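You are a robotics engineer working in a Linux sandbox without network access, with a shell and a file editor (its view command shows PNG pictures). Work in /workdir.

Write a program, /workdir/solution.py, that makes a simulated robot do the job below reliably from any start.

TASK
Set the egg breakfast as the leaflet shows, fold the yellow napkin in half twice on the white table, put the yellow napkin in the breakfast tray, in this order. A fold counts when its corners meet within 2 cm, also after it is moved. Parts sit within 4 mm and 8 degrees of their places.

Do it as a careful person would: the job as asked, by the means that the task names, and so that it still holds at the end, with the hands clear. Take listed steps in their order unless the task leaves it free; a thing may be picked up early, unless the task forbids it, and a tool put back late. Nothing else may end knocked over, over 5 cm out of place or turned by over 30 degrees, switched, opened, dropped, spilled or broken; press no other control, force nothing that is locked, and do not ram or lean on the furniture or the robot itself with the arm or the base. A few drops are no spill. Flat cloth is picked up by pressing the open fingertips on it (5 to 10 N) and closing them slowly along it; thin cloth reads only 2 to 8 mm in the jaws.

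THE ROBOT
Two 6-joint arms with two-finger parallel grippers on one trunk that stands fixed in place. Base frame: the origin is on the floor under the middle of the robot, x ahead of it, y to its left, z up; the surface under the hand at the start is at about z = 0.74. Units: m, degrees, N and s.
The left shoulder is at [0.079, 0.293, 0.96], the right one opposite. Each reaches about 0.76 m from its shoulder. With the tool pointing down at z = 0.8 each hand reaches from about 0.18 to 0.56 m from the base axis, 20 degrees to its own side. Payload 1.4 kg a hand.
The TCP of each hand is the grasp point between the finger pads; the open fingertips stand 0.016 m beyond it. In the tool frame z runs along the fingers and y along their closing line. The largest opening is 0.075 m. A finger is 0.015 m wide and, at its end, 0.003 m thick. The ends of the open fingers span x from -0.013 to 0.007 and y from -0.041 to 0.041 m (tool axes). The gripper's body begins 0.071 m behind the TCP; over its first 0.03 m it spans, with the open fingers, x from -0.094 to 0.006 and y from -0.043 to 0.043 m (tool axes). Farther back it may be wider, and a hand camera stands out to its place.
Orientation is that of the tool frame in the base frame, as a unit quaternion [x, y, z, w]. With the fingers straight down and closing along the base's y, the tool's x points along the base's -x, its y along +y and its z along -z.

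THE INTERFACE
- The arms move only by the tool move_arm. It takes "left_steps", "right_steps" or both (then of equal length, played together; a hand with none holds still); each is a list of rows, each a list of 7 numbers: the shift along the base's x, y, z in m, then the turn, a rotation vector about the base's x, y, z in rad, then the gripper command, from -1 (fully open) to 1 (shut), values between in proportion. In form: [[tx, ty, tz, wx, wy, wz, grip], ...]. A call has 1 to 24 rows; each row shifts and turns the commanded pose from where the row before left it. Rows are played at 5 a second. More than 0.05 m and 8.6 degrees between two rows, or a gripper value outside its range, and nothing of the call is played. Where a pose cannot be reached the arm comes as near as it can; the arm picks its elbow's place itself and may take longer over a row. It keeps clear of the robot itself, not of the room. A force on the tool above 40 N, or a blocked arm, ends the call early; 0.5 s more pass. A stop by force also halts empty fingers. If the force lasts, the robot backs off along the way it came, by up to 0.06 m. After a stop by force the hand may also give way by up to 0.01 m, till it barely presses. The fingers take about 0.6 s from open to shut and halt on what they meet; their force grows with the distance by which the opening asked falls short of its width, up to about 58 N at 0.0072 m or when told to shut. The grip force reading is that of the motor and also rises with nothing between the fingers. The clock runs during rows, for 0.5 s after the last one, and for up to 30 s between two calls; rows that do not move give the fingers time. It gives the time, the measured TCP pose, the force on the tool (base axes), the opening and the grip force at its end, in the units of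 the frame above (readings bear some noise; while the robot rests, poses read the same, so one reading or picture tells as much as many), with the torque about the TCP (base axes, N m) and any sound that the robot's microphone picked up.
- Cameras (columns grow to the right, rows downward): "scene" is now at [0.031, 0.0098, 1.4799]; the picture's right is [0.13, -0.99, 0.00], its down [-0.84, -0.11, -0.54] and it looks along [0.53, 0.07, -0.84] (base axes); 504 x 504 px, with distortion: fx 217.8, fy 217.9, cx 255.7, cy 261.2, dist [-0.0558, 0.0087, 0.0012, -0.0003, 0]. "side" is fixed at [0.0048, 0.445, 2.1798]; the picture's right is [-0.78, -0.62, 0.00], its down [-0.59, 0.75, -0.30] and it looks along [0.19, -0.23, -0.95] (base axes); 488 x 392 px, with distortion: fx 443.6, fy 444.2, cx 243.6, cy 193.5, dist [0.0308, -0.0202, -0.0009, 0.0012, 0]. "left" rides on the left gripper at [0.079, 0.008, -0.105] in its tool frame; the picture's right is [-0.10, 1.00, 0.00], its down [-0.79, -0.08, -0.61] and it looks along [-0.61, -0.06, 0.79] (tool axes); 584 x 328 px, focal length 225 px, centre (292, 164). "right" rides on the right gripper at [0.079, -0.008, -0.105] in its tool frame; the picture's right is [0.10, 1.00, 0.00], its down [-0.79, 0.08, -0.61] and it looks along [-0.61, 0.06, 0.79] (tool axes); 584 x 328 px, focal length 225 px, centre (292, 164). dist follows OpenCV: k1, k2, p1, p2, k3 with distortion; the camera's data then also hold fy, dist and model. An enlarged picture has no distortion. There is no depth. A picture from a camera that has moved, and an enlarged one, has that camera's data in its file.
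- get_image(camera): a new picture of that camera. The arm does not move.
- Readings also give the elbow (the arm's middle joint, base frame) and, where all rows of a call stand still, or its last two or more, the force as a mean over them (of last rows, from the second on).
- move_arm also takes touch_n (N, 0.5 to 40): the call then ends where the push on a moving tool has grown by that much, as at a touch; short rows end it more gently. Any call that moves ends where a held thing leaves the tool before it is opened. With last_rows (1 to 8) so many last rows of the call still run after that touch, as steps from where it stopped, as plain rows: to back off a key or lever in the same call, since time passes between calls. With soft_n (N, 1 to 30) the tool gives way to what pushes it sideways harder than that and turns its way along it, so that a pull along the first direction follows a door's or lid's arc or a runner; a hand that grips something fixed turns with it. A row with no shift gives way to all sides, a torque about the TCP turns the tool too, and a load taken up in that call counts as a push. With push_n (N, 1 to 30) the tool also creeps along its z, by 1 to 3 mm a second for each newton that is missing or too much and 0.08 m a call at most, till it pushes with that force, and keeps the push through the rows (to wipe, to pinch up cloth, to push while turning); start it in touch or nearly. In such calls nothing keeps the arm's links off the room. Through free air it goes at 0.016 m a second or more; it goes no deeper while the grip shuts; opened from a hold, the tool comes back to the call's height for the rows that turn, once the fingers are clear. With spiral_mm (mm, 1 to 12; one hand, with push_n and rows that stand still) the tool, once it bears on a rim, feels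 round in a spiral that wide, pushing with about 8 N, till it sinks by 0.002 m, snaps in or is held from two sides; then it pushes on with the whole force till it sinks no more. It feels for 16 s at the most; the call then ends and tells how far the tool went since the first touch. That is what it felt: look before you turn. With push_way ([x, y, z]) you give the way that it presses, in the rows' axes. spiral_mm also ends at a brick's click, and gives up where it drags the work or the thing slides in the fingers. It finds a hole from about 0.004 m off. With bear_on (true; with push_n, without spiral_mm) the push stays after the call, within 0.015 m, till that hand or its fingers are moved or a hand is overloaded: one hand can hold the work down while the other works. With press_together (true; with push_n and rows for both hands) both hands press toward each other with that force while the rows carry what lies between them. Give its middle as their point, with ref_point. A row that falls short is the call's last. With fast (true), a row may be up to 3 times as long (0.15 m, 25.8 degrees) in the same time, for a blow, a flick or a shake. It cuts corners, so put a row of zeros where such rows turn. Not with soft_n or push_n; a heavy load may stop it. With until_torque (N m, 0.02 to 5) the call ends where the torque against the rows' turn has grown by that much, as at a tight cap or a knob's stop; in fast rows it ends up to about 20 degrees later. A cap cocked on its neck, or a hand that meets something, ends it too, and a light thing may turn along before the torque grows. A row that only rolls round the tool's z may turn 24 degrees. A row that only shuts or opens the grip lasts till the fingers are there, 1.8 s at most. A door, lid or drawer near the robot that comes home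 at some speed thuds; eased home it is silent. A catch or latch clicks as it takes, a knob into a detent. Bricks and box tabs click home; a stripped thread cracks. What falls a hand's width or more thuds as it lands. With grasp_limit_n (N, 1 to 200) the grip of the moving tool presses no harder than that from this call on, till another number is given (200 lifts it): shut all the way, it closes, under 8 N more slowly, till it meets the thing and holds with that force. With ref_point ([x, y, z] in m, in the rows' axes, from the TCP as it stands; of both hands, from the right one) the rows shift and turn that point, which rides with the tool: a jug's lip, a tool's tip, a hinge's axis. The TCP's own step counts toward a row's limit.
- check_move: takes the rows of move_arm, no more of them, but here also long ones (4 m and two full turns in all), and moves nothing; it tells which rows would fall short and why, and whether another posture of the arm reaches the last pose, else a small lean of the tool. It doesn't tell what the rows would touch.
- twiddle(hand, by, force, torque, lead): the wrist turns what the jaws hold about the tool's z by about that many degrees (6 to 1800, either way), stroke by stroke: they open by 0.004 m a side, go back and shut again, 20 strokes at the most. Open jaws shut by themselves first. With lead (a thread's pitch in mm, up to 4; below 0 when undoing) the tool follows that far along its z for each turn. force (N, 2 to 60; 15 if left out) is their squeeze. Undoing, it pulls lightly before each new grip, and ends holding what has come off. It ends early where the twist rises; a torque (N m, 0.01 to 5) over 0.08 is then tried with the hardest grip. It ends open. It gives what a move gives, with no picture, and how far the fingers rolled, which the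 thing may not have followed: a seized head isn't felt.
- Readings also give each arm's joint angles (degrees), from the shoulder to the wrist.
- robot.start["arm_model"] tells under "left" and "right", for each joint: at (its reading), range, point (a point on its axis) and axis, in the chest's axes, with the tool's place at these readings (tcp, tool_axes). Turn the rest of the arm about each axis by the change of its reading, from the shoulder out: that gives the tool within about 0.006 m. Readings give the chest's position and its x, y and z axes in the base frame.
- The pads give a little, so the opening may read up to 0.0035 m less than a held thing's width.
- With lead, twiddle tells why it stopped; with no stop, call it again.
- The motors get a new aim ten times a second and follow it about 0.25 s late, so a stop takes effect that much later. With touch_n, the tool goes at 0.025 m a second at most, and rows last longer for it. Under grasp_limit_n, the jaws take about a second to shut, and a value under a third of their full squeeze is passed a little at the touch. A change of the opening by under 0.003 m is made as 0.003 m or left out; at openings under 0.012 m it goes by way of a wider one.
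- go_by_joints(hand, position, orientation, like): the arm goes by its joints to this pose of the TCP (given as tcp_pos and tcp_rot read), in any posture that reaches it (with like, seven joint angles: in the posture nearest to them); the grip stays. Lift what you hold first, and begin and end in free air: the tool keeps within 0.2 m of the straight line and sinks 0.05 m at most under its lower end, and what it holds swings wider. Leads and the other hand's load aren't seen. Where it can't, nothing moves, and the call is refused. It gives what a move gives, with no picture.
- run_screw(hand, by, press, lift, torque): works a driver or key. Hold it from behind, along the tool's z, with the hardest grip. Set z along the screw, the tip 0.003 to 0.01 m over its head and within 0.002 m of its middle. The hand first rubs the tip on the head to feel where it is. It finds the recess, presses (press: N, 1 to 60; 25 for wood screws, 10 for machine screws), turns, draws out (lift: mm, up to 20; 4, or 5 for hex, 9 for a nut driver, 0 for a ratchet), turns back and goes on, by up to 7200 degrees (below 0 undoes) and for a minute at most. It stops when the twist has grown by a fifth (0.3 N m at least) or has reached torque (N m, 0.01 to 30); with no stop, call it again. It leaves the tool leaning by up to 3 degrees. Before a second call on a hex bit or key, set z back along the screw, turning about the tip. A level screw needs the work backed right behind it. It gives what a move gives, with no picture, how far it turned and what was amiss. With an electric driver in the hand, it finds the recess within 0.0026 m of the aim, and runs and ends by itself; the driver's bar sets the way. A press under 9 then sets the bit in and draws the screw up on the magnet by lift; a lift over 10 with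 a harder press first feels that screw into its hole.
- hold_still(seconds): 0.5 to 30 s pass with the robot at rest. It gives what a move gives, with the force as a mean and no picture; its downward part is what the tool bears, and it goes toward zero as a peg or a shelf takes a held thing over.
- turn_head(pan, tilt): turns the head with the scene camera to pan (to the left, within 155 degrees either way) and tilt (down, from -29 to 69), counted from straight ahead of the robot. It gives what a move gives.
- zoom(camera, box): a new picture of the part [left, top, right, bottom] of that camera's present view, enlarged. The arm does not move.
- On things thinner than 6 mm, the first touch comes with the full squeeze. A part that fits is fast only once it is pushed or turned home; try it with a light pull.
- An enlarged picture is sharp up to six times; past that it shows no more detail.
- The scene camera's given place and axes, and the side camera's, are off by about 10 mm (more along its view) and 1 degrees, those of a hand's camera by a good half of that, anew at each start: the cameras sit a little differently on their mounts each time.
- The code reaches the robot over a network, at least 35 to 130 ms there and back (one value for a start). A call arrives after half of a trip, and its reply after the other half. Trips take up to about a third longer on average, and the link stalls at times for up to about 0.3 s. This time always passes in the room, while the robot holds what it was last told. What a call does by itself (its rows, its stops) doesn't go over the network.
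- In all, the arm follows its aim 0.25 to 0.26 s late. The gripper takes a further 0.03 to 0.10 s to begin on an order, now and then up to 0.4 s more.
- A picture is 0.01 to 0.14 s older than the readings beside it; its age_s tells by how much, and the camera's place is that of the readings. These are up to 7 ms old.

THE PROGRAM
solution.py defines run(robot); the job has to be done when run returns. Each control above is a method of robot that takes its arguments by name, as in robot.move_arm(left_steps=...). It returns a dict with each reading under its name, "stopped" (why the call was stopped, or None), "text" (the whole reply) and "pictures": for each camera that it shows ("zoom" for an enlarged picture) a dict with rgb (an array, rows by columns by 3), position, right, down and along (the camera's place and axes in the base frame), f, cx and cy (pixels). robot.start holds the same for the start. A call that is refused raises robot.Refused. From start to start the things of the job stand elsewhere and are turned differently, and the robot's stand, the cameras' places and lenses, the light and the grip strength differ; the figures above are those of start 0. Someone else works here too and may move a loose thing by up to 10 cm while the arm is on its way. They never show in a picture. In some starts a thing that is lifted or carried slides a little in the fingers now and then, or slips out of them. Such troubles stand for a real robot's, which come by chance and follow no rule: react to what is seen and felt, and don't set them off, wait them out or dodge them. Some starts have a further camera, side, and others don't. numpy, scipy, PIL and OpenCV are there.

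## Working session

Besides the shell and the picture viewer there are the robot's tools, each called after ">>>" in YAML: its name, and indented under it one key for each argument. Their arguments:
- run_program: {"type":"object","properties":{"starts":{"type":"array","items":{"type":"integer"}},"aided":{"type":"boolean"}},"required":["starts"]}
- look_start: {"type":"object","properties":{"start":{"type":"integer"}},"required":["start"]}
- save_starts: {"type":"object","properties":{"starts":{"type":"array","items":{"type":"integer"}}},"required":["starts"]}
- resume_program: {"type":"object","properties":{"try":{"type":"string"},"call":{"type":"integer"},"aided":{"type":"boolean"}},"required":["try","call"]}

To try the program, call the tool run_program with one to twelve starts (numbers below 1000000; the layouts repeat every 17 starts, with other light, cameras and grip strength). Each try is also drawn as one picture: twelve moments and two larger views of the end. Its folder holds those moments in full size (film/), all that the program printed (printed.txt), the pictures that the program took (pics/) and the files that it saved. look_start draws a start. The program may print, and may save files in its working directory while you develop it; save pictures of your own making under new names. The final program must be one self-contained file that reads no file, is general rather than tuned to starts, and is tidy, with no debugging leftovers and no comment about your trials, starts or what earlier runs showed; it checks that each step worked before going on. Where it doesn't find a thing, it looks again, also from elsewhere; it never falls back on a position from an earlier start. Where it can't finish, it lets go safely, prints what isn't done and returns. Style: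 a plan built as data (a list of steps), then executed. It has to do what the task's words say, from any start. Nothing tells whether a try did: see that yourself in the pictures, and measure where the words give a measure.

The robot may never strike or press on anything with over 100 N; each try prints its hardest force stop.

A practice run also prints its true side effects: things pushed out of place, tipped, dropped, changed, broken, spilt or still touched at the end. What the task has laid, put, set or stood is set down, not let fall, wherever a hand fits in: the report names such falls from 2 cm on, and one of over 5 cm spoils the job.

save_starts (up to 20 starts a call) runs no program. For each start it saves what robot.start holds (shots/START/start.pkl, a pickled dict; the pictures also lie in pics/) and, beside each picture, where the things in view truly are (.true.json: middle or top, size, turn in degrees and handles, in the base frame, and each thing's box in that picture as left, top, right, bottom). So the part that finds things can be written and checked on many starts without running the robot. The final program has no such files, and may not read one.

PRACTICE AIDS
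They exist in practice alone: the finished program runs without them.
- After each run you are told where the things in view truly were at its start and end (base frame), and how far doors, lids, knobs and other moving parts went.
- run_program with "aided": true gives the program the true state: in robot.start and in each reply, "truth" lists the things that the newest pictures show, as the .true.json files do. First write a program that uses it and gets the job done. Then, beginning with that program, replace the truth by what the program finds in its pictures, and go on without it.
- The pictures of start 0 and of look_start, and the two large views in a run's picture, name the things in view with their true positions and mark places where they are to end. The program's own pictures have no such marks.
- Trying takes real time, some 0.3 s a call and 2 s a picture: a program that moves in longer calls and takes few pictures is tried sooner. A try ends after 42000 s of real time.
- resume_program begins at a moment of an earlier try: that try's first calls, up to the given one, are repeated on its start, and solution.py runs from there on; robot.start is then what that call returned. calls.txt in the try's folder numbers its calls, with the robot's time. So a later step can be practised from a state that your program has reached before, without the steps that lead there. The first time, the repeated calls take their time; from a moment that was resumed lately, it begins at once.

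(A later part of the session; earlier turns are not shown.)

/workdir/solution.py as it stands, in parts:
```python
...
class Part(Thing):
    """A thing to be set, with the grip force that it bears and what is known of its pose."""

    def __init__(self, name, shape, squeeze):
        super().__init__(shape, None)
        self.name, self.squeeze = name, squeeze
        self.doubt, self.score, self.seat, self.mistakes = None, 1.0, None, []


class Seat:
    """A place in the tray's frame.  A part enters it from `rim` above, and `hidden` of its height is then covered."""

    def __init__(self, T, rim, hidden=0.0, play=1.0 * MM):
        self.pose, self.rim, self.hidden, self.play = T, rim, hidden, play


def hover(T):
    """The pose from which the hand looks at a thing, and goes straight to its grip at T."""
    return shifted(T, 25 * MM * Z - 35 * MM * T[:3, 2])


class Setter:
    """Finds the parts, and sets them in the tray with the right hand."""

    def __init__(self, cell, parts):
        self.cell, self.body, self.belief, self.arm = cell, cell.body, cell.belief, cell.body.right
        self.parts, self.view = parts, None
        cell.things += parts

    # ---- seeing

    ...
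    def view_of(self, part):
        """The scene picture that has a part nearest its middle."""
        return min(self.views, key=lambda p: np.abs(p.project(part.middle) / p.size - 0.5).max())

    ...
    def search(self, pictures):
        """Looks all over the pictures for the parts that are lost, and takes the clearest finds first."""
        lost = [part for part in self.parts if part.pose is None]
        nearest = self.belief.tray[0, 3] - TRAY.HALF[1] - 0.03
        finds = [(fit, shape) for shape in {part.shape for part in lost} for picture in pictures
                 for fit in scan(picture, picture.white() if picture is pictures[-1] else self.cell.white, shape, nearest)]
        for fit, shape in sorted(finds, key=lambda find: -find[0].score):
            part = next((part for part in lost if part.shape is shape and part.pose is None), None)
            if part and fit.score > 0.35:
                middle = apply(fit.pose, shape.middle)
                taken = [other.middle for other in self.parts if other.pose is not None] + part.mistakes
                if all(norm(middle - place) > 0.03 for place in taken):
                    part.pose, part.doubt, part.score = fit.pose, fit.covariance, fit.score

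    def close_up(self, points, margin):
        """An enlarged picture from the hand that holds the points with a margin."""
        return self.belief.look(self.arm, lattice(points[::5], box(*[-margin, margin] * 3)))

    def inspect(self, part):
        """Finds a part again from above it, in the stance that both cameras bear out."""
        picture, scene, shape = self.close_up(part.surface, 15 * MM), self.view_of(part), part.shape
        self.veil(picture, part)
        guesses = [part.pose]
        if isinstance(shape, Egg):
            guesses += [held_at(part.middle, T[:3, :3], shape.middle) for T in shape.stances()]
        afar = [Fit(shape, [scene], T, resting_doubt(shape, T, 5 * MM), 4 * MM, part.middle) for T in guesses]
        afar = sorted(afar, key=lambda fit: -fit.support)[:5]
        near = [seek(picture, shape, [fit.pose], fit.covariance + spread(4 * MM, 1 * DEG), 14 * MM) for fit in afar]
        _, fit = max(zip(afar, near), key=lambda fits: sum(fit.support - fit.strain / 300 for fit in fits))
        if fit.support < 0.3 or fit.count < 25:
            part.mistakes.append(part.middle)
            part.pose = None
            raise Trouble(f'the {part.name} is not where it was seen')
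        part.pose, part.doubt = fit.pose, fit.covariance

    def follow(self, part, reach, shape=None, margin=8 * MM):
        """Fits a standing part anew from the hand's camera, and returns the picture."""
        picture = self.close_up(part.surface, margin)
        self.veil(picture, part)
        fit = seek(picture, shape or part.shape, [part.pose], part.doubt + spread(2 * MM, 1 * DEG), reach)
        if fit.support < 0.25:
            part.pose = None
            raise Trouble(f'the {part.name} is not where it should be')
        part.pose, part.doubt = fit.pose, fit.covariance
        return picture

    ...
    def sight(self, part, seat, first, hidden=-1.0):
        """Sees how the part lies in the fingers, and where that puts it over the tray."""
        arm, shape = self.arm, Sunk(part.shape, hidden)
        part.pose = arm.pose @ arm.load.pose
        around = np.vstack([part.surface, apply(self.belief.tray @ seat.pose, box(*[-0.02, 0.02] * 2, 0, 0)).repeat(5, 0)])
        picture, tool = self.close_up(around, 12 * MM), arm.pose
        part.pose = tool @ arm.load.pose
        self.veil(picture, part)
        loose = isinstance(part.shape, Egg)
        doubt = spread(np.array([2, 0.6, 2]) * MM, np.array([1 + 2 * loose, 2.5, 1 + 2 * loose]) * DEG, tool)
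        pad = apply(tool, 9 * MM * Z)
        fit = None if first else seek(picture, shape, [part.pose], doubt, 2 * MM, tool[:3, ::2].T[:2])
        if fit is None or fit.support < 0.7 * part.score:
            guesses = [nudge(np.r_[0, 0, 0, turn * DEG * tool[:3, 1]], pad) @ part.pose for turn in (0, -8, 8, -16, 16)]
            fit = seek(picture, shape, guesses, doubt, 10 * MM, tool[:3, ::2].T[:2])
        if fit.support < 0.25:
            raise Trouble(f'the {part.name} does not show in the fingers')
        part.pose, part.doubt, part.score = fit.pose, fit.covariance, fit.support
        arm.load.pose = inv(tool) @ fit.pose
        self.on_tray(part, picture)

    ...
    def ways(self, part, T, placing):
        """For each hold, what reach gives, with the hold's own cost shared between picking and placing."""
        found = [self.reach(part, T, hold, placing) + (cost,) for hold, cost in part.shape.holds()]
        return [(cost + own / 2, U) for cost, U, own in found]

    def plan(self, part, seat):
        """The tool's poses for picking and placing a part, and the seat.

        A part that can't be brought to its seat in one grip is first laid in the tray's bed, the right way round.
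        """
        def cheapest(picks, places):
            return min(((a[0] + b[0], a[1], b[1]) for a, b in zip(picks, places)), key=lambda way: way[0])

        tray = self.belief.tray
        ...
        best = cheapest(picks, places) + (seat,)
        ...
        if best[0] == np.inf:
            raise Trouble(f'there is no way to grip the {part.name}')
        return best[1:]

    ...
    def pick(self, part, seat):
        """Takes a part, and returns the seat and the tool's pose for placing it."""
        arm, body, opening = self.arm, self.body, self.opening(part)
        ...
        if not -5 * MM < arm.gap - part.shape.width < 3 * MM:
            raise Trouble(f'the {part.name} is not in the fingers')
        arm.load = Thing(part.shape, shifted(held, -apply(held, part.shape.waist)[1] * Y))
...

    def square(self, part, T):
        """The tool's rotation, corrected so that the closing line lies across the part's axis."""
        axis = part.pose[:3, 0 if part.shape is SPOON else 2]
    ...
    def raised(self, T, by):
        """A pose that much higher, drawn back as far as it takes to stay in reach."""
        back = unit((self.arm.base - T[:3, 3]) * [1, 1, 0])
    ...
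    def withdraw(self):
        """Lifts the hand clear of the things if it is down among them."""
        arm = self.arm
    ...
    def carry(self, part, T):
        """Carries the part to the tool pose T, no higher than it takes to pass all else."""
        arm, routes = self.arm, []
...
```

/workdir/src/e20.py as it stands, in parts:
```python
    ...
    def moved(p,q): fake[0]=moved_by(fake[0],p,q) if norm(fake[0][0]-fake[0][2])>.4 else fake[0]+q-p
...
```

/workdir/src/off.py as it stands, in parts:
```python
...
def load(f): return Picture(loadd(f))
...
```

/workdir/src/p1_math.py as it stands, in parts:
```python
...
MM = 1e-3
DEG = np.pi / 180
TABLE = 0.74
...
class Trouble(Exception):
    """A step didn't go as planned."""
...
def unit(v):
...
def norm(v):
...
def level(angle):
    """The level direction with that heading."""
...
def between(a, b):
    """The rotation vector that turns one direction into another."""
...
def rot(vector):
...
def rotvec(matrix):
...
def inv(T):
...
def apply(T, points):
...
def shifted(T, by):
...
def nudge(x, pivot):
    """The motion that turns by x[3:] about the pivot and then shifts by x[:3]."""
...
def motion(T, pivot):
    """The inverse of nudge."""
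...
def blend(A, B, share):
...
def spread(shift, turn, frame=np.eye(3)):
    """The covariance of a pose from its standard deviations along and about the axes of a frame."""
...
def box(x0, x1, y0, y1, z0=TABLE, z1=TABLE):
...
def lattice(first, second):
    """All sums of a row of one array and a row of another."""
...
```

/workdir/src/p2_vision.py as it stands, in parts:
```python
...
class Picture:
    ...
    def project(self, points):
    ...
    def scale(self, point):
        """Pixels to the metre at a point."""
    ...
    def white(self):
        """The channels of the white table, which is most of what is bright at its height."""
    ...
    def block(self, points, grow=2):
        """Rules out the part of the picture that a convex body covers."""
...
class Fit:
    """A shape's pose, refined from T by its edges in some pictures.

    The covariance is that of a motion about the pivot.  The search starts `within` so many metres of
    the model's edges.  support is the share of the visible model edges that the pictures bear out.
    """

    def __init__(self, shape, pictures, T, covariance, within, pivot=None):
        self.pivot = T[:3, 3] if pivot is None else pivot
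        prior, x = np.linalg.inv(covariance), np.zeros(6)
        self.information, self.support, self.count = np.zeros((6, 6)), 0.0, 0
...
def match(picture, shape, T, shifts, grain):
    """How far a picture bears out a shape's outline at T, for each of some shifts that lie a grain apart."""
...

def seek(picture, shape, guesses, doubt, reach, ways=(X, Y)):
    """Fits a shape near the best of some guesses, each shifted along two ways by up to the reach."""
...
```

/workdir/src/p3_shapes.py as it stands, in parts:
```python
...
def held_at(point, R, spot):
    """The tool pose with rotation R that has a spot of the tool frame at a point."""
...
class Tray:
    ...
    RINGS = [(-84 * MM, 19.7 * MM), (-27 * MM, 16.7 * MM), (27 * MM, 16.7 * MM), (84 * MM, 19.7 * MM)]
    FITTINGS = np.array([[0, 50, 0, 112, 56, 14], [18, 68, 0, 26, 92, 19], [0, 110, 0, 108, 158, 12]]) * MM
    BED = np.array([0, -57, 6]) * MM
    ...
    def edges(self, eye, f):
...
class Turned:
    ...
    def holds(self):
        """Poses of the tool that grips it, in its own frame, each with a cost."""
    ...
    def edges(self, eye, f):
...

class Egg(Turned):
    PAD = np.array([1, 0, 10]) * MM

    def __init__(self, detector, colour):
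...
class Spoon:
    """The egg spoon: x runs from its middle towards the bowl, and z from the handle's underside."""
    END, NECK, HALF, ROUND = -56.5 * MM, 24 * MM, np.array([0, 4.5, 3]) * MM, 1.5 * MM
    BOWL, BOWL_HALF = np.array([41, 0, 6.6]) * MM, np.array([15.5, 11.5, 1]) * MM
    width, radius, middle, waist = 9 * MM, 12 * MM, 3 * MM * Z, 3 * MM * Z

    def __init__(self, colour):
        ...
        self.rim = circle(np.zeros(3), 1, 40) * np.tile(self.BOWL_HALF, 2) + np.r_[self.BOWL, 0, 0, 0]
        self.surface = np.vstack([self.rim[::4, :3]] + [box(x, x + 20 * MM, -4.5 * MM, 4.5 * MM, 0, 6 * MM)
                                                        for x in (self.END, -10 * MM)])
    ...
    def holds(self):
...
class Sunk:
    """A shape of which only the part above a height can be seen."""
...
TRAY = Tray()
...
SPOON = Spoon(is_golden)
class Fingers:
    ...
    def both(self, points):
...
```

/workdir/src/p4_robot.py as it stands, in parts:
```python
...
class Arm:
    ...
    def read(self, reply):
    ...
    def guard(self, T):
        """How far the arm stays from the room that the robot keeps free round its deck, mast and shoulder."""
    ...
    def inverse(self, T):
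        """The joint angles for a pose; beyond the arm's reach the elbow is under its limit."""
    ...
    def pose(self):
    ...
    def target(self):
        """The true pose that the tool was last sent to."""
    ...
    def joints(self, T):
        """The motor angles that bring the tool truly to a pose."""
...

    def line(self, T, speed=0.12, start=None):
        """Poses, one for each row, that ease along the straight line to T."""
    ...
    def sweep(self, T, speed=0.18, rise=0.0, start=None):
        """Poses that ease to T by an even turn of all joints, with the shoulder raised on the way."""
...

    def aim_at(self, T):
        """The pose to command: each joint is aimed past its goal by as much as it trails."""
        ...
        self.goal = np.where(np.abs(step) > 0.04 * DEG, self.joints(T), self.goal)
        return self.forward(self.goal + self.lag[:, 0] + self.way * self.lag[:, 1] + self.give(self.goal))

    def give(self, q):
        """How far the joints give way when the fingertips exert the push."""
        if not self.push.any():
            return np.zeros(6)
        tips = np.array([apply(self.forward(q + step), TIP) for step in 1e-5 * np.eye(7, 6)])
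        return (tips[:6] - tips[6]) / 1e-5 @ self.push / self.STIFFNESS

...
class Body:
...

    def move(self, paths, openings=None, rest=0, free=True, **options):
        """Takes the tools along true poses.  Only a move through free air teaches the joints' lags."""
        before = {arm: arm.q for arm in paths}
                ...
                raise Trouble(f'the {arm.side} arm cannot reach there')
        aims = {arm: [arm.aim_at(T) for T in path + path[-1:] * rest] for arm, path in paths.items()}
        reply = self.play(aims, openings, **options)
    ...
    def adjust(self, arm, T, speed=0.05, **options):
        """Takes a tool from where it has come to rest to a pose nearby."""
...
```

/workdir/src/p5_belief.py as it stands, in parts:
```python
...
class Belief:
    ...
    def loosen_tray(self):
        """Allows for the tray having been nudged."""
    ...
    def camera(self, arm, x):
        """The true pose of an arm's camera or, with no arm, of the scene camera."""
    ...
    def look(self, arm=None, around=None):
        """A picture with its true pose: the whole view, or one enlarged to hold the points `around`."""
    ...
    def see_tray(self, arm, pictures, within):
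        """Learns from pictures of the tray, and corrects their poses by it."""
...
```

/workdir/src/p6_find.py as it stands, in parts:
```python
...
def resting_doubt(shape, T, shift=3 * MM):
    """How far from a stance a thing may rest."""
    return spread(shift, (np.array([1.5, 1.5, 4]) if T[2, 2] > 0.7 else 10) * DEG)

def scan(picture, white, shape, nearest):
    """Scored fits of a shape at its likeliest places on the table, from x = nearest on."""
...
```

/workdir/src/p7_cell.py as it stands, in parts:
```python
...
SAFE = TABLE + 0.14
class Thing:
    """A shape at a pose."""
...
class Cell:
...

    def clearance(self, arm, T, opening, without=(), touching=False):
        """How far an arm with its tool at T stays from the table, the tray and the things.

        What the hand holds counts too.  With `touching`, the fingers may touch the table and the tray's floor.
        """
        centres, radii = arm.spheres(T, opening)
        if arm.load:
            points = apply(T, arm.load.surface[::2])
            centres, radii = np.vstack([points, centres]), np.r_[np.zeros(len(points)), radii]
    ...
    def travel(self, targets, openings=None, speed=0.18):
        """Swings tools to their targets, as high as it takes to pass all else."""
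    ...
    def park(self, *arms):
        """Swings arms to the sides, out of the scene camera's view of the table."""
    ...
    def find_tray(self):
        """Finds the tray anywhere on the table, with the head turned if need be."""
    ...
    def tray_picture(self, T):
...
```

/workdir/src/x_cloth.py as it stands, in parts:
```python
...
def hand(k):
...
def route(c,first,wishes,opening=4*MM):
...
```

View /workdir/tmp/n.png

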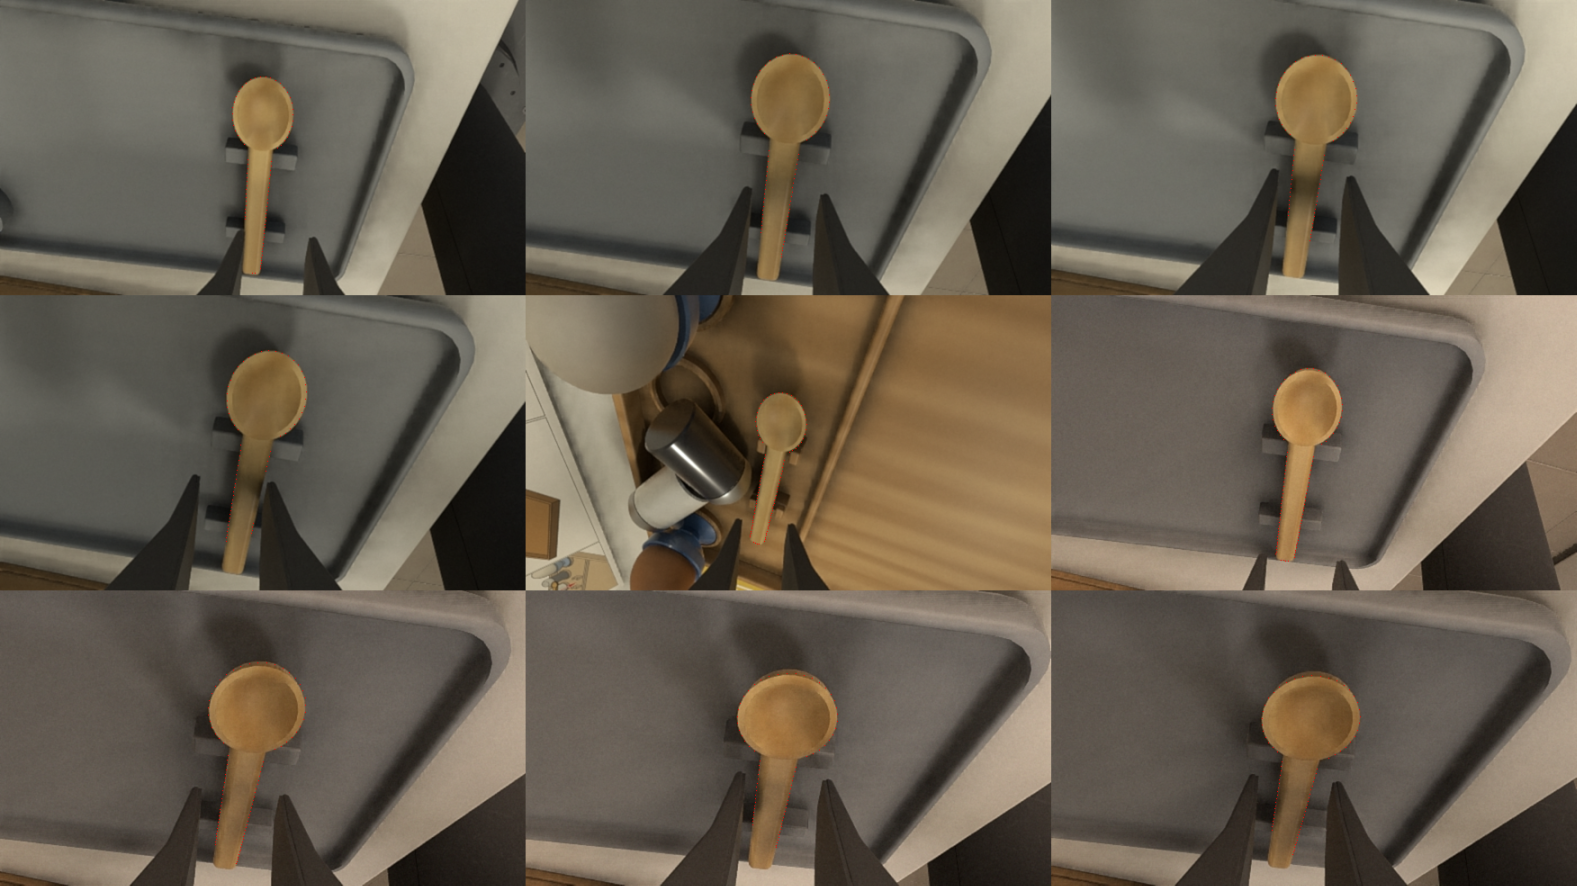

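```bash
cd /workdir && python3 - <<'E'
def sub(f,a,b,n=1):
    s=open(f).read(); assert a in s,(f,a); open(f,'w').write(s.replace(a,b,n))
f='src/p2_vision.py'
sub(f,'''    The covariance is that of a motion about the pivot.  The search starts `within` so many metres of
    the model's edges.  support is the share of the visible model edges that the pictures bear out.
    """

    def __init__(self, shape, pictures, T, covariance, within, pivot=None):
        self.pivot = T[:3, 3] if pivot is None else pivot
        prior, x = np.linalg.inv(covariance), np.zeros(6)''','''    The covariance is that of a motion about the pivot.  The search starts from the motion x, `within` so many
    metres of the model's edges.  support is the share of the visible model edges that the pictures bear out.
    """

    def __init__(self, shape, pictures, T, covariance, within, pivot=None, x=np.zeros(6)):
        self.pivot = T[:3, 3] if pivot is None else pivot
        prior = np.linalg.inv(covariance)''')
s=open(f).read(); s=s[:s.index('def seek(')]+'''def seek(picture, shape, T, doubt, pivot, reach, ways=(X, Y), turns=np.zeros((1, 3))):
    """Fits a shape from the best of some poses round T: turned about the pivot, and shifted by up to the reach."""
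    grain = max(reach / 8, 1.5 / picture.scale(pivot))
    steps = np.arange(-int(reach / grain), int(reach / grain) + 1)[:, None] * grain
    shifts, starts, scores = lattice(steps * ways[0], steps * ways[1]), [], []
    for turn in turns:
        motions = np.c_[shifts, np.tile(turn, (len(shifts), 1))]
        strain = (motions @ np.linalg.inv(doubt) * motions).sum(1)
        scores.append(match(picture, shape, nudge(np.r_[0, 0, 0, turn], pivot) @ T, shifts, grain) - strain / 300)
        starts.append(motions)
    return Fit(shape, [picture], T, doubt, 2 * grain, pivot, np.vstack(starts)[np.argmax(scores)])
'''
open(f,'w').write(s)
f='src/p3_shapes.py'
sub(f,"[18, 68, 0, 26, 92, 19]","[19, 68, 0, 25, 90, 21]")
sub(f,'''    END, NECK, HALF, ROUND = -56.5 * MM, 24 * MM, np.array([0, 4.5, 3]) * MM, 1.5 * MM
    BOWL, BOWL_HALF = np.array([41, 0, 6.6]) * MM, np.array([15.5, 11.5, 1]) * MM
    width, radius, middle, waist = 9 * MM, 12 * MM, 3 * MM * Z, 3 * MM * Z''','''    END, NECK, HALF, ROUND = -59 * MM, 24 * MM, np.array([0, 5.2, 2.2]) * MM, 1.5 * MM
    BOWL, BOWL_HALF = np.array([41, 0, 5.8]) * MM, np.array([16, 12, 1]) * MM
    width, radius, middle, waist = 10 * MM, 12 * MM, 2.5 * MM * Z, 2.5 * MM * Z''')
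sub(f,"box(x, x + 20 * MM, -4.5 * MM, 4.5 * MM, 0, 6 * MM)","box(x, x + 20 * MM, -5 * MM, 5 * MM, 0, 5 * MM)")
f='src/p4_robot.py'
sub(f,'''    def aim_at(self, T):''','''    def aim_at(self, T, push):''')
sub(f,"self.give(self.goal))","self.give(self.goal, push))")
sub(f,'''    def give(self, q):
        """How far the joints give way when the fingertips exert the push."""
        if not self.push.any():''','''    def give(self, q, push):
        """How far the joints give way when the fingertips exert a push."""
        if not push.any():''')
sub(f,"/ 1e-5 @ self.push /","/ 1e-5 @ push /")
sub(f,'''    def move(self, paths, openings=None, rest=0, free=True, **options):
        """Takes the tools along true poses.  Only a move through free air teaches the joints' lags."""''','''    def move(self, paths, openings=None, rest=0, free=True, pushes=None, **options):
        """Takes the tools along true poses, with a push for each row if given.

        Only a move through free air teaches the joints' lags.
        """''')
sub(f,'''        aims = {arm: [arm.aim_at(T) for T in path + path[-1:] * rest] for arm, path in paths.items()}''','''        aims = {arm: [arm.aim_at(T, arm.push if pushes is None else pushes[min(k, len(pushes) - 1)])
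                      for k, T in enumerate(path + path[-1:] * rest)] for arm, path in paths.items()}''')
sub(f,'''    def line(self, T, speed=0.12, start=None):''','''    def slack(self, T):
        """How much farther out than a pose the arm could reach."""
        q = self.joints(T)
        fore, offset = norm(self.FORE), np.arctan2(self.FORE[2], self.FORE[0])
        most, now = (np.sqrt(self.UPPER ** 2 + fore ** 2 + 2 * self.UPPER * fore * np.cos(elbow - offset))
                     for elbow in (self.LOW[2], q[2]))
        return most - now

    def line(self, T, speed=0.12, start=None):''')
E
grep -n "aim_at\|\.give(" src/x_*.py src/e20.py | head
cat > src/p8_parts.py <<'E'

# ---------------------------------------------------------------- setting the parts

class Part(Thing):
    """A thing to be set, with the grip force that it bears and what is known of its pose."""

    def __init__(self, name, shape, squeeze):
        super().__init__(shape, None)
        self.name, self.squeeze = name, squeeze
        self.doubt, self.score, self.seat, self.mistakes = None, 1.0, None, []


class Seat:
    """A place in the tray's frame.

    A part enters it from `rim` above, and `hidden` of its height is then covered.  The part's foot has to be
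    wedged into a seat that is `snug`.
    """

    def __init__(self, T, rim, hidden=-1.0, snug=False):
        self.pose, self.rim, self.hidden, self.snug = T, rim, hidden, snug


def hover(T):
    """The pose from which the hand looks at a thing, and goes straight to its grip at T."""
    return shifted(T, 25 * MM * Z - 35 * MM * T[:3, 2])


def tips(angles, ways=6):
    """Rotation vectors that tip a thing by some angles to all sides, and the one that doesn't."""
    return np.array([0 * X] + [angle * DEG * level(2 * np.pi * k / ways) for angle in angles for k in range(ways)])


class Setter:
    """Finds the parts, and sets them in the tray with the right hand."""

    def __init__(self, cell, parts):
        self.cell, self.body, self.belief, self.arm = cell, cell.body, cell.belief, cell.body.right
        self.parts, self.views = parts, []
        cell.things += parts

    # ---- seeing from afar

    def veil(self, picture, behind=None):
        """Rules out what the parts cover: all of them, or those that are nearer than one and not under it."""
        for part in self.parts:
            if part.pose is not None and part is not behind:
                if behind is None or (norm(part.middle - picture.eye) < norm(behind.middle - picture.eye) and
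                                      norm(part.middle[:2] - behind.middle[:2]) > 0.015):
                    picture.block(part.surface, 1.5 * MM * picture.scale(part.middle))

    def survey(self):
        """Brings the tray's and the loose parts' poses up to date from the scene camera."""
        cell, belief = self.cell, self.belief
        self.withdraw()
        cell.park(*self.body.arms)
        tray = cell.tray_picture(belief.tray)
        self.veil(tray)
        belief.loosen_tray()
        if not belief.see_tray(None, [tray], 8 * MM):
            cell.find_tray()
            tray = cell.tray_picture(belief.tray)
        x, y = belief.tray[:2, 3]
        tray.blocked[:] = 0
        self.views = [tray, belief.look(None, box(x - 0.19, x + 0.2, y - 0.53, y - 0.11, TABLE, TABLE + 0.05))]
        for part in self.parts:
            part.pose = belief.tray @ part.seat.pose if part.seat else None
        self.search(self.views)

    def view_of(self, part):
        """The scene picture that has a part nearest its middle."""
        return min(self.views, key=lambda p: np.abs(p.project(part.middle) / p.size - 0.5).max())

    def search(self, pictures):
        """Looks all over the pictures for the parts that are lost, and takes the clearest finds first."""
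        lost = [part for part in self.parts if part.pose is None]
        nearest = self.belief.tray[0, 3] - TRAY.HALF[1] - 0.03
        finds = [(fit, shape) for shape in {part.shape for part in lost} for picture in pictures
                 for fit in scan(picture, picture.white() if picture is pictures[-1] else self.cell.white, shape, nearest)]
        for fit, shape in sorted(finds, key=lambda find: -find[0].score):
            part = next((part for part in lost if part.shape is shape and part.pose is None), None)
            if part and fit.score > 0.35:
                middle = apply(fit.pose, shape.middle)
                taken = [other.middle for other in self.parts if other.pose is not None] + part.mistakes
                if all(norm(middle - place) > 0.03 for place in taken):
                    part.pose, part.doubt, part.score = fit.pose, None, fit.score

    # ---- seeing from the hand

    def close_up(self, points, margin):
        """An enlarged picture from the hand that holds the points with a margin."""
        return self.belief.look(self.arm, lattice(points[::5], box(*[-margin, margin] * 3)))

    def inspect(self, part):
        """Finds a part that was seen from afar again, in the stance that both cameras bear out."""
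        picture, scene, shape, middle = self.close_up(part.surface, 15 * MM), self.view_of(part), part.shape, part.middle
        self.veil(picture, part)
        guesses = [held_at(middle, T[:3, :3], shape.middle) for T in shape.stances()]
        if not isinstance(shape, Egg):
            guesses = [max(guesses, key=lambda T: -norm(shape.miss(part.pose, T)[1]))]
        afar = [Fit(shape, [scene], T, resting_doubt(shape, T, 5 * MM), 4 * MM, middle) for T in guesses]
        afar = sorted(afar, key=lambda fit: -fit.support)[:4]
        wide = spread(np.array([7, 7, 4]) * MM, 0.5 * DEG)
        near = [seek(picture, shape, fit.pose, fit.covariance + wide, middle, 18 * MM) for fit in afar]
        _, fit = max(zip(afar, near), key=lambda fits: sum(fit.support - fit.strain / 300 for fit in fits))
        if fit.support < 0.4 or fit.count < 25:
            part.mistakes.append(middle)
            raise Trouble(f'the {part.name} is not where it was seen')
        part.pose, part.doubt = fit.pose, fit.covariance

    def follow(self, part, reach):
        """Fits a resting part anew, after the hand has moved."""
        shape = Sunk(part.shape, part.seat.hidden) if part.seat else part.shape
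        picture = self.close_up(part.surface, reach + 6 * MM)
        self.veil(picture, part)
        across = unit(np.cross(part.middle - picture.eye, Z))
        fit = seek(picture, shape, part.pose, part.doubt + spread(reach / 2, 0.4 * DEG), part.middle, reach,
                   (across, unit(np.cross(across, part.middle - picture.eye))))
        if fit.support < 0.3:
            raise Trouble(f'the {part.name} is not where it should be')
        part.pose, part.doubt = fit.pose, fit.covariance

    def on_tray(self, picture):
        """Corrects a picture's pose by the tray in it, and returns that correction."""
        before, blocked = picture.pose, picture.blocked.copy()
        self.veil(picture)
        if not self.belief.see_tray(self.arm, [picture], 6 * MM):
            raise Trouble('the tray is not where it was')
        picture.blocked = blocked
        return picture.pose @ inv(before)

    def seat_view(self, part, seat):
        """A close-up of a part together with its seat's surroundings."""
        ring = self.belief.tray @ seat.pose * [[1], [1], [1], [1]]
        floor = box(-0.022, 0.022, -0.022, 0.022, TABLE, TABLE) + ring[:3, 3] * [1, 1, 0]
        picture = self.close_up(np.vstack([part.surface, floor.repeat(5, 0)]), 12 * MM)
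        self.veil(picture, part)
        return picture

    def sight(self, part, seat, hidden=-1.0):
        """Sees how the part lies in the fingers, and where that puts it over the tray."""
        arm, shape = self.arm, Sunk(part.shape, hidden)
        part.pose = arm.pose @ arm.load.pose
        picture, tool = self.seat_view(part, seat), arm.pose
        T, pad, axis = tool @ arm.load.pose, apply(tool, 9 * MM * Z), tool[:3, 1]
        across = unit(np.cross(axis, pad - picture.eye))
        frame = np.c_[across, axis, np.cross(across, axis)]
        fits = []
        for reach, turn in ((6 * MM, 5 * DEG), (16 * MM, 14 * DEG)):
            doubt = spread([reach / 2, 0.6 * MM, reach / 3], [1 * DEG, turn / 2, 1 * DEG], frame)
            fits.append(seek(picture, shape, T, doubt, pad, reach, frame.T[::2], np.arange(-2, 3)[:, None] * turn * axis))
            if fits[0].support > 0.8 * part.score:
                break
        fit = fits[-1] if fits[-1].support > fits[0].support + 0.1 else fits[0]
        if fit.support < 0.25:
            raise Trouble(f'the {part.name} does not show in the fingers')
        arm.load.pose, part.pose, part.score = inv(tool) @ fit.pose, fit.pose, fit.support
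        part.pose = self.on_tray(picture) @ fit.pose

    def check(self, part, seat):
        """Sees how a part that was let go has come to rest in its seat."""
        part.pose, shape = self.belief.tray @ seat.pose, part.shape
        picture = self.seat_view(part, seat)
        self.on_tray(picture)
        T, pivot, turns = self.belief.tray @ seat.pose, shape.middle, tips([])
        doubt = spread(np.array([3, 3, 2]) * MM, np.array([6, 6, 12]) * DEG)
        if isinstance(shape, Egg) and seat.rim:
            doubt, pivot, turns = spread(0.6 * MM, 10 * DEG), shape.BALL, tips([10, 22])
        elif seat.snug:
            doubt, turns = spread(2 * MM, 5 * DEG), tips([11])
        fit = seek(picture, Sunk(shape, seat.hidden), T, doubt, apply(T, pivot), 3 * np.sqrt(doubt[0, 0]), turns=turns)
        if fit.support < 0.35:
            raise Trouble(f'the {part.name} has not stayed where it was put')
        part.pose, part.doubt, part.seat = fit.pose, fit.covariance, seat

    def sits(self, part, seat):
        if part.seat is not seat:
            return False
        goal = self.belief.tray @ seat.pose
        return norm(part.middle - apply(goal, part.shape.middle)) < 3 * MM and norm(part.shape.miss(part.pose, goal)[1]) < 5.5 * DEG

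    # ---- planning

    def opening(self, part):
        return part.shape.width + 14 * MM

    def leaning(self, part, place, angle, back, height):
        """The motion that tips a part at a place towards the robot, sets it back from there and raises it."""
        way = unit((self.arm.base - place) * [1, 1, 0])
        return nudge(np.r_[height * Z - back * way, angle * np.cross(Z, way)], place + part.shape.r[0] * way)

    def rating(self, part, U, place, seat, bound=np.inf):
        """The cost of the tool's pose U for picking a part at a place, or for putting it in a seat there."""
        arm = self.arm
        poses = [U, hover(U)] + ([self.leaning(part, place, 8 * DEG, 6 * MM, 3 * MM) @ U] if seat and seat.snug else [])
        margin, q = min(map(arm.margin, poses + [shifted(U, 0.03 * Z)])), arm.inverse(U)
        cost = (max(0, 12 * DEG - margin) / (4 * DEG)) ** 2 + (max(0, 22 * MM - arm.slack(U)) / (5 * MM)) ** 2
        cost += (q[4] / (40 * DEG)) ** 2 + (q[5] / (70 * DEG)) ** 2
        if margin < 1.5 * DEG or cost > bound:
            return np.inf
        without = [part] + [other for other in self.parts if other.seat and norm(other.middle[:2] - place[:2]) < 0.015]
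        room = min([self.cell.clearance(arm, P, self.opening(part), without, loaded=False)
                    for P in poses + [blend(U, poses[1], 0.3)]] + [arm.guard(P) - 5 * MM for P in poses])
        return cost + (max(0, 9 * MM - room) / (2.5 * MM)) ** 2 if room > -1 * MM else np.inf

    def reach(self, part, hold, seat=None, T=None):
        """The cost and the best pose of the tool that has this hold on a part: in a seat, or at T."""
        best = np.inf, None
        for turned, cost in part.shape.turns(self.belief.tray @ seat.pose if seat else T, bool(seat)):
            cost += self.rating(part, turned @ hold, turned[:3, 3], seat, best[0] - cost)
            if cost < best[0]:
                best = cost, turned @ hold
        return best

    def ways(self, part, seat=None, T=None):
        """For each hold, what reach gives, with the hold's own cost shared between picking and placing."""
        found = [self.reach(part, hold, seat, T) + (cost,) for hold, cost in part.shape.holds()]
        return [(cost + own / 2, U) for cost, U, own in found]

    def stops(self, part):
        """Places in the tray's bed where a part can be laid for a while."""
        stances = part.shape.stances()
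        for spot in lattice([-0.05 * X, 0.05 * X], np.array([-0.05, 0.05])[:, None] * Y) + TRAY.BED:
            for stance in stances[:len(stances) % 12] + stances[len(stances) % 12::len(stances) // 12]:
                yield Seat(shifted(stance, spot), 0)

    def plan(self, part, seat):
        """The tool's poses for picking and placing a part, and the seat.

        A part that can't be brought to its seat in one grip is first laid in the tray's bed, the right way round.
        """
        def cheapest(picks, places):
            return min(((a[0] + b[0], a[1], b[1]) for a, b in zip(picks, places)), key=lambda way: way[0])

        picks, places = self.ways(part, T=part.pose), self.ways(part, seat)
        best = cheapest(picks, places) + (seat,)
        for stop in self.stops(part) if best[0] > 30 else ():
            later = min(cost if U is None else cost + self.reach(part, hold, T=self.belief.tray @ stop.pose)[0]
                        for (hold, _), (cost, U) in zip(part.shape.holds(), places))
            if later + 10 < best[0]:
                cost, pick, place = cheapest(picks, self.ways(part, stop))
                best = min(best, (cost + later + 10, pick, place, stop), key=lambda way: way[0])
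        if best[0] == np.inf:
            raise Trouble(f'there is no way to grip the {part.name}')
        return best[1:]

    # ---- doing

    def pick(self, part, seat):
        """Takes a part, and returns the seat and the tool's pose for placing it."""
        arm, body, opening = self.arm, self.body, self.opening(part)
        grip, place, stop = self.plan(part, seat)
        for k in range(3):
            above = hover(grip)
            if k and norm(arm.target[:3, 3] - above[:3, 3]) < 0.02 and norm(rotvec(above @ inv(arm.target))) < 25 * DEG:
                break
            self.withdraw()
            self.cell.travel({arm: self.raised(above, 0.03)}, {arm: opening})
            body.move({arm: arm.line(above, 0.09)}, rest=1)
            if part.doubt is None:
                self.inspect(part)
            else:
                self.follow(part, 8 * MM)
            grip, place, stop = self.plan(part, seat)
        spot = apply(inv(grip) @ part.pose, part.shape.waist)
        body.move({arm: arm.line(hover(grip), 0.08) + arm.line(blend(grip, hover(grip), 0.15), 0.07, hover(grip))}, rest=1)
        for k in range(4):
            self.follow(part, 5 * MM)
            grip = held_at(apply(part.pose, part.shape.waist), self.square(part, grip), spot)
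            if k == 3 or norm(grip[:3, 3] - arm.pose[:3, 3]) < (1.5 + 0.5 * k) * MM:
                break
            body.adjust(arm, grip)
        held, part.seat, part.score = inv(arm.pose) @ part.pose, None, 0.7
        body.grip(arm, 0, 2, grasp_limit_n=part.squeeze)
        if not -5 * MM < arm.gap - part.shape.width < 3 * MM:
            raise Trouble(f'the {part.name} is not in the fingers')
        arm.load = Thing(part.shape, shifted(held, -apply(held, part.shape.waist)[1] * Y))
        return stop, place

    def square(self, part, T):
        """The tool's rotation, corrected so that the closing line lies across the part's axis."""
        axis = part.pose[:3, 0 if part.shape is SPOON else 2]
        return rot(between(T[:3, 1], unit(T[:3, 1] - (T[:3, 1] @ axis) * axis))) @ T[:3, :3]

    def raised(self, T, by):
        """A pose that much higher, drawn back as far as it takes to stay in reach."""
        back = unit((self.arm.base - T[:3, 3]) * [1, 1, 0])
        options = [shifted(T, by * Z + step * back) for step in np.arange(0, 0.05, 0.01)]
        return next((U for U in options if self.arm.margin(U) > 2 * DEG), T)

    def withdraw(self):
        """Lifts the hand clear of the things if it is down among them."""
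        arm = self.arm
        if arm.target[2, 3] < SAFE - 0.03:
            self.body.move({arm: arm.line(self.raised(arm.target, SAFE - 0.02 - arm.target[2, 3]), 0.1)})

    def carry(self, part, T):
        """Carries the part to the tool pose T, no higher than it takes to pass all else."""
        arm, routes = self.arm, []
        for height in (0.04, 0.06, 0.085, 0.11):
            lifts = [max(TABLE + height - apply(U, arm.load.surface)[:, 2].min(), least)
                     for U, least in ((arm.target, 0.025), (T, 0))]
            start, end = self.raised(arm.target, lifts[0]), self.raised(T, lifts[1])
            swing = arm.sweep(end, 0.14, start=start)
            room = min(min(self.cell.clearance(arm, U, part.shape.width, [part]), arm.guard(U)) for U in swing)
            routes.append((min(room, 12 * MM), arm.line(start, 0.07) + swing + arm.line(T, 0.08, end)))
            if room > 12 * MM:
                break
        self.body.move({arm: max(routes, key=lambda route: route[0])[1]}, rest=1)

    def seated(self, part, seat):
        """The tool's pose that takes the part from where it was just seen into its seat."""
        shift, turn = part.shape.miss(part.pose, self.belief.tray @ seat.pose)
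        return nudge(np.r_[shift, turn], apply(part.pose, part.shape.waist * (part.shape is SPOON))) @ self.arm.pose

    def hold_over(self, part, seat, offset, within):
        """Brings the part to rest at an offset from its seat, a motion, while the hand's camera watches both."""
        for k in range(6):
            T = offset @ self.seated(part, seat)
            miss = motion(T @ inv(self.arm.pose), part.pose[:3, 3])
            if k and norm(miss[:3] * [1, 1, 0.5]) < within + 0.2 * k * MM and norm(miss[3:]) < 2.5 * DEG:
                break
            self.body.adjust(self.arm, T)
            self.sight(part, seat)

    def wedge(self, part, seat):
        """Dips the leaning part's foot into the ring, draws it against the near wall and rights it there."""
        arm, place = self.arm, (self.belief.tray @ seat.pose)[:3, 3]
        self.hold_over(part, seat, self.leaning(part, place, 8 * DEG, 6 * MM, seat.rim + 5 * MM), 2 * MM)
        home, pull = self.seated(part, seat), 2.2 * unit((arm.base - place) * [1, 1, 0])
        stages = [(4, 8, 6, 2.5, 0 * pull), (3, 8, 0, 2.5, 0 * pull), (2, 8, 0, 2.5, pull), (6, 0, 0, 0, pull), (2, 0, 0, 0, pull - Z)]
        path, pushes, arm.goal = [arm.pose], [0 * pull], arm.q
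        for rows, angle, back, height, push in stages:
            T, shares = self.leaning(part, place, angle * DEG, back * MM, height * MM) @ home, np.arange(1, rows + 1) / rows
            path, pushes = path + [blend(path[-1], T, s) for s in shares], pushes + [pushes[-1] + s * (push - pushes[-1]) for s in shares]
        self.body.move({arm: path[1:]}, pushes=pushes[1:], free=False)

    def lower(self, part, seat):
        """Lowers the part straight into a seat that has room for it."""
        self.hold_over(part, seat, pose((seat.rim + 4 * MM) * Z), (0.7 if seat.rim else 3) * MM)
        self.body.adjust(self.arm, self.seated(part, seat), speed=0.02, free=False)

    def place(self, part, seat, T):
        """Puts the part in its seat, lets go and looks at the result."""
        arm = self.arm
        self.carry(part, shifted(T, (seat.rim + 20 * MM) * Z))
        self.sight(part, seat)
        if self.rating(part, self.seated(part, seat), (self.belief.tray @ seat.pose)[:3, 3], seat) == np.inf:
            _, T = self.reach(part, inv(arm.load.pose), seat)
            if T is None:
                raise Trouble(f'the {part.name} lies badly in the fingers')
            self.carry(part, shifted(T, (seat.rim + 20 * MM) * Z))
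            self.sight(part, seat)
        for _ in range(4):
            (self.wedge if seat.snug else self.lower)(part, seat)
            self.sight(part, seat, seat.hidden)
            if arm.pose[2, 3] - self.seated(part, seat)[2, 3] < 2.8 * MM:
                self.let_go()
                return self.check(part, seat)
            self.body.adjust(arm, shifted(arm.pose, (seat.rim + 4 * MM) * Z), free=False)
            self.sight(part, seat)
        raise Trouble(f'the {part.name} does not go into its place')

    def let_go(self):
        """Eases off the arm, opens the fingers and draws back."""
        arm = self.arm
        arm.goal, arm.way = arm.q, np.zeros(6)
        self.body.move({arm: [arm.pose] * 4}, {arm: np.linspace(arm.gap, arm.gap + 11 * MM, 5)[[0, 1, 2, 4]]}, free=False)
        arm.load, arm.goal = None, arm.q
        up = shifted(arm.pose, 0.012 * Z)
        self.body.move({arm: arm.line(up, 0.04) + arm.line(hover(arm.pose), 0.07, up)}, rest=1, free=False)

    def give_up(self, part):
        """Frees the hand after a trouble: what it still holds is laid in the tray's bed."""
        arm = self.arm
        if arm.load and arm.gap > part.shape.width - 8 * MM:
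            options = [self.reach(part, inv(arm.load.pose), stop) for stop in self.stops(part)]
            _, T = min(options, key=lambda option: option[0])
            if T is None:
                bed = apply(self.belief.tray, TRAY.BED) - arm.pose[:3, 3] * [1, 1, 0]
                T = shifted(arm.pose, bed - apply(arm.pose, arm.load.surface)[:, 2].min() * Z)
            self.carry(part, shifted(T, 10 * MM * Z))
            self.body.adjust(arm, T, speed=0.02, free=False)
        if arm.opening == 0:
            self.let_go()
        part.pose = part.seat = None

    def set(self, part, seat):
        """Brings a part into its seat, whatever way it lies."""
        for _ in range(7):
            try:
                if part.pose is None:
                    self.survey()
                if part.pose is not None:
                    self.place(part, *self.pick(part, seat))
            except Trouble:
                self.give_up(part)
            if self.sits(part, seat):
                return
        raise Trouble(f'the {part.name} is not in its place')
E
python3 - <<'E'
def sub(f,a,b,n=1):
    s=open(f).read(); assert a in s,(f,a); open(f,'w').write(s.replace(a,b,n))
sub('/workdir/src/p8_parts.py','''        ring = self.belief.tray @ seat.pose * [[1], [1], [1], [1]]
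        floor = box(-0.022, 0.022, -0.022, 0.022, TABLE, TABLE) + ring[:3, 3] * [1, 1, 0]
''','''        floor = box(-0.022, 0.022, -0.022, 0.022) + (self.belief.tray @ seat.pose)[:3, 3] * [1, 1, 0]
''')
f='/workdir/src/p7_cell.py'
sub(f,"without=(), touching=False):","without=(), touching=False, loaded=True):")
sub(f,"What the hand holds counts too.  With","With `loaded`, what the hand holds counts too.  With")
sub(f,"        if arm.load:\n","        if arm.load and loaded:\n")
sub('/workdir/src/p3_shapes.py',"class Egg(Turned):\n    PAD = np.array([1, 0, 10]) * MM","class Egg(Turned):\n    \"\"\"In a cup it turns about the point BALL.\"\"\"\n    PAD, BALL = np.array([1, 0, 10]) * MM, 21.5 * MM * Z")
sub('/workdir/src/p6_find.py',"np.array([1.5, 1.5, 4])","np.array([0.8, 0.8, 4])")
E
```

```text
src/x_cloth.py:71:        a.push=np.zeros(3); aims[a]=[a.aim_at(P) for P in a.line(T,.035)]
src/x_cloth.py:72:        for k in (.33,.66,1,1,1): a.push=-k*force*Z; aims[a].append(a.aim_at(T))
src/x_cloth.py:117:    U=shifted(T,np.r_[(q-p)[:2],0]); body.play({a:[a.aim_at(P) for P in a.line(U,.03,start=T)+[U,U]]})
src/x_cone.py:29:        a.push=-force*Z+.4*force*unit(flatv(p-last)); last=p; aims.append(a.aim_at(shifted(T,flatv(p))))
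src/x_f2.py:80:    for k in (0,.5,1,1,1): a.push=-4*k*Z; aims.append(a.aim_at(T))
src/x_f3.py:55:        p=apply(T,END); step=flatv(p-last); last=p; a.push=-force*Z+.25*force*unit(step)*(norm(step)>MM); aims.append(a.aim_at(against(T,wide,Z,TABLE+thick)))
src/x_face.py:51:    U=shifted(T,by); a.push=-force*Z+.5*force*unit(by); body.play({a:[a.aim_at(P) for P in a.line(U,.045,start=T)+[U,U]]})
src/x_flap.py:20:        for back,l,o in steps: a.push=-force*Z; aims.append(a.aim_at(at(back,l,o)))
src/x_fold.py:16:        goal=shifted(T,-depth*MM*normal); aims=[a.aim_at(P) for P in a.line(goal,.035)]
src/x_fold.py:17:        for k in (.33,.66,1,1,1)[3*(depth>1):]: a.push=-k*force*normal; aims.append(a.aim_at(goal))
```

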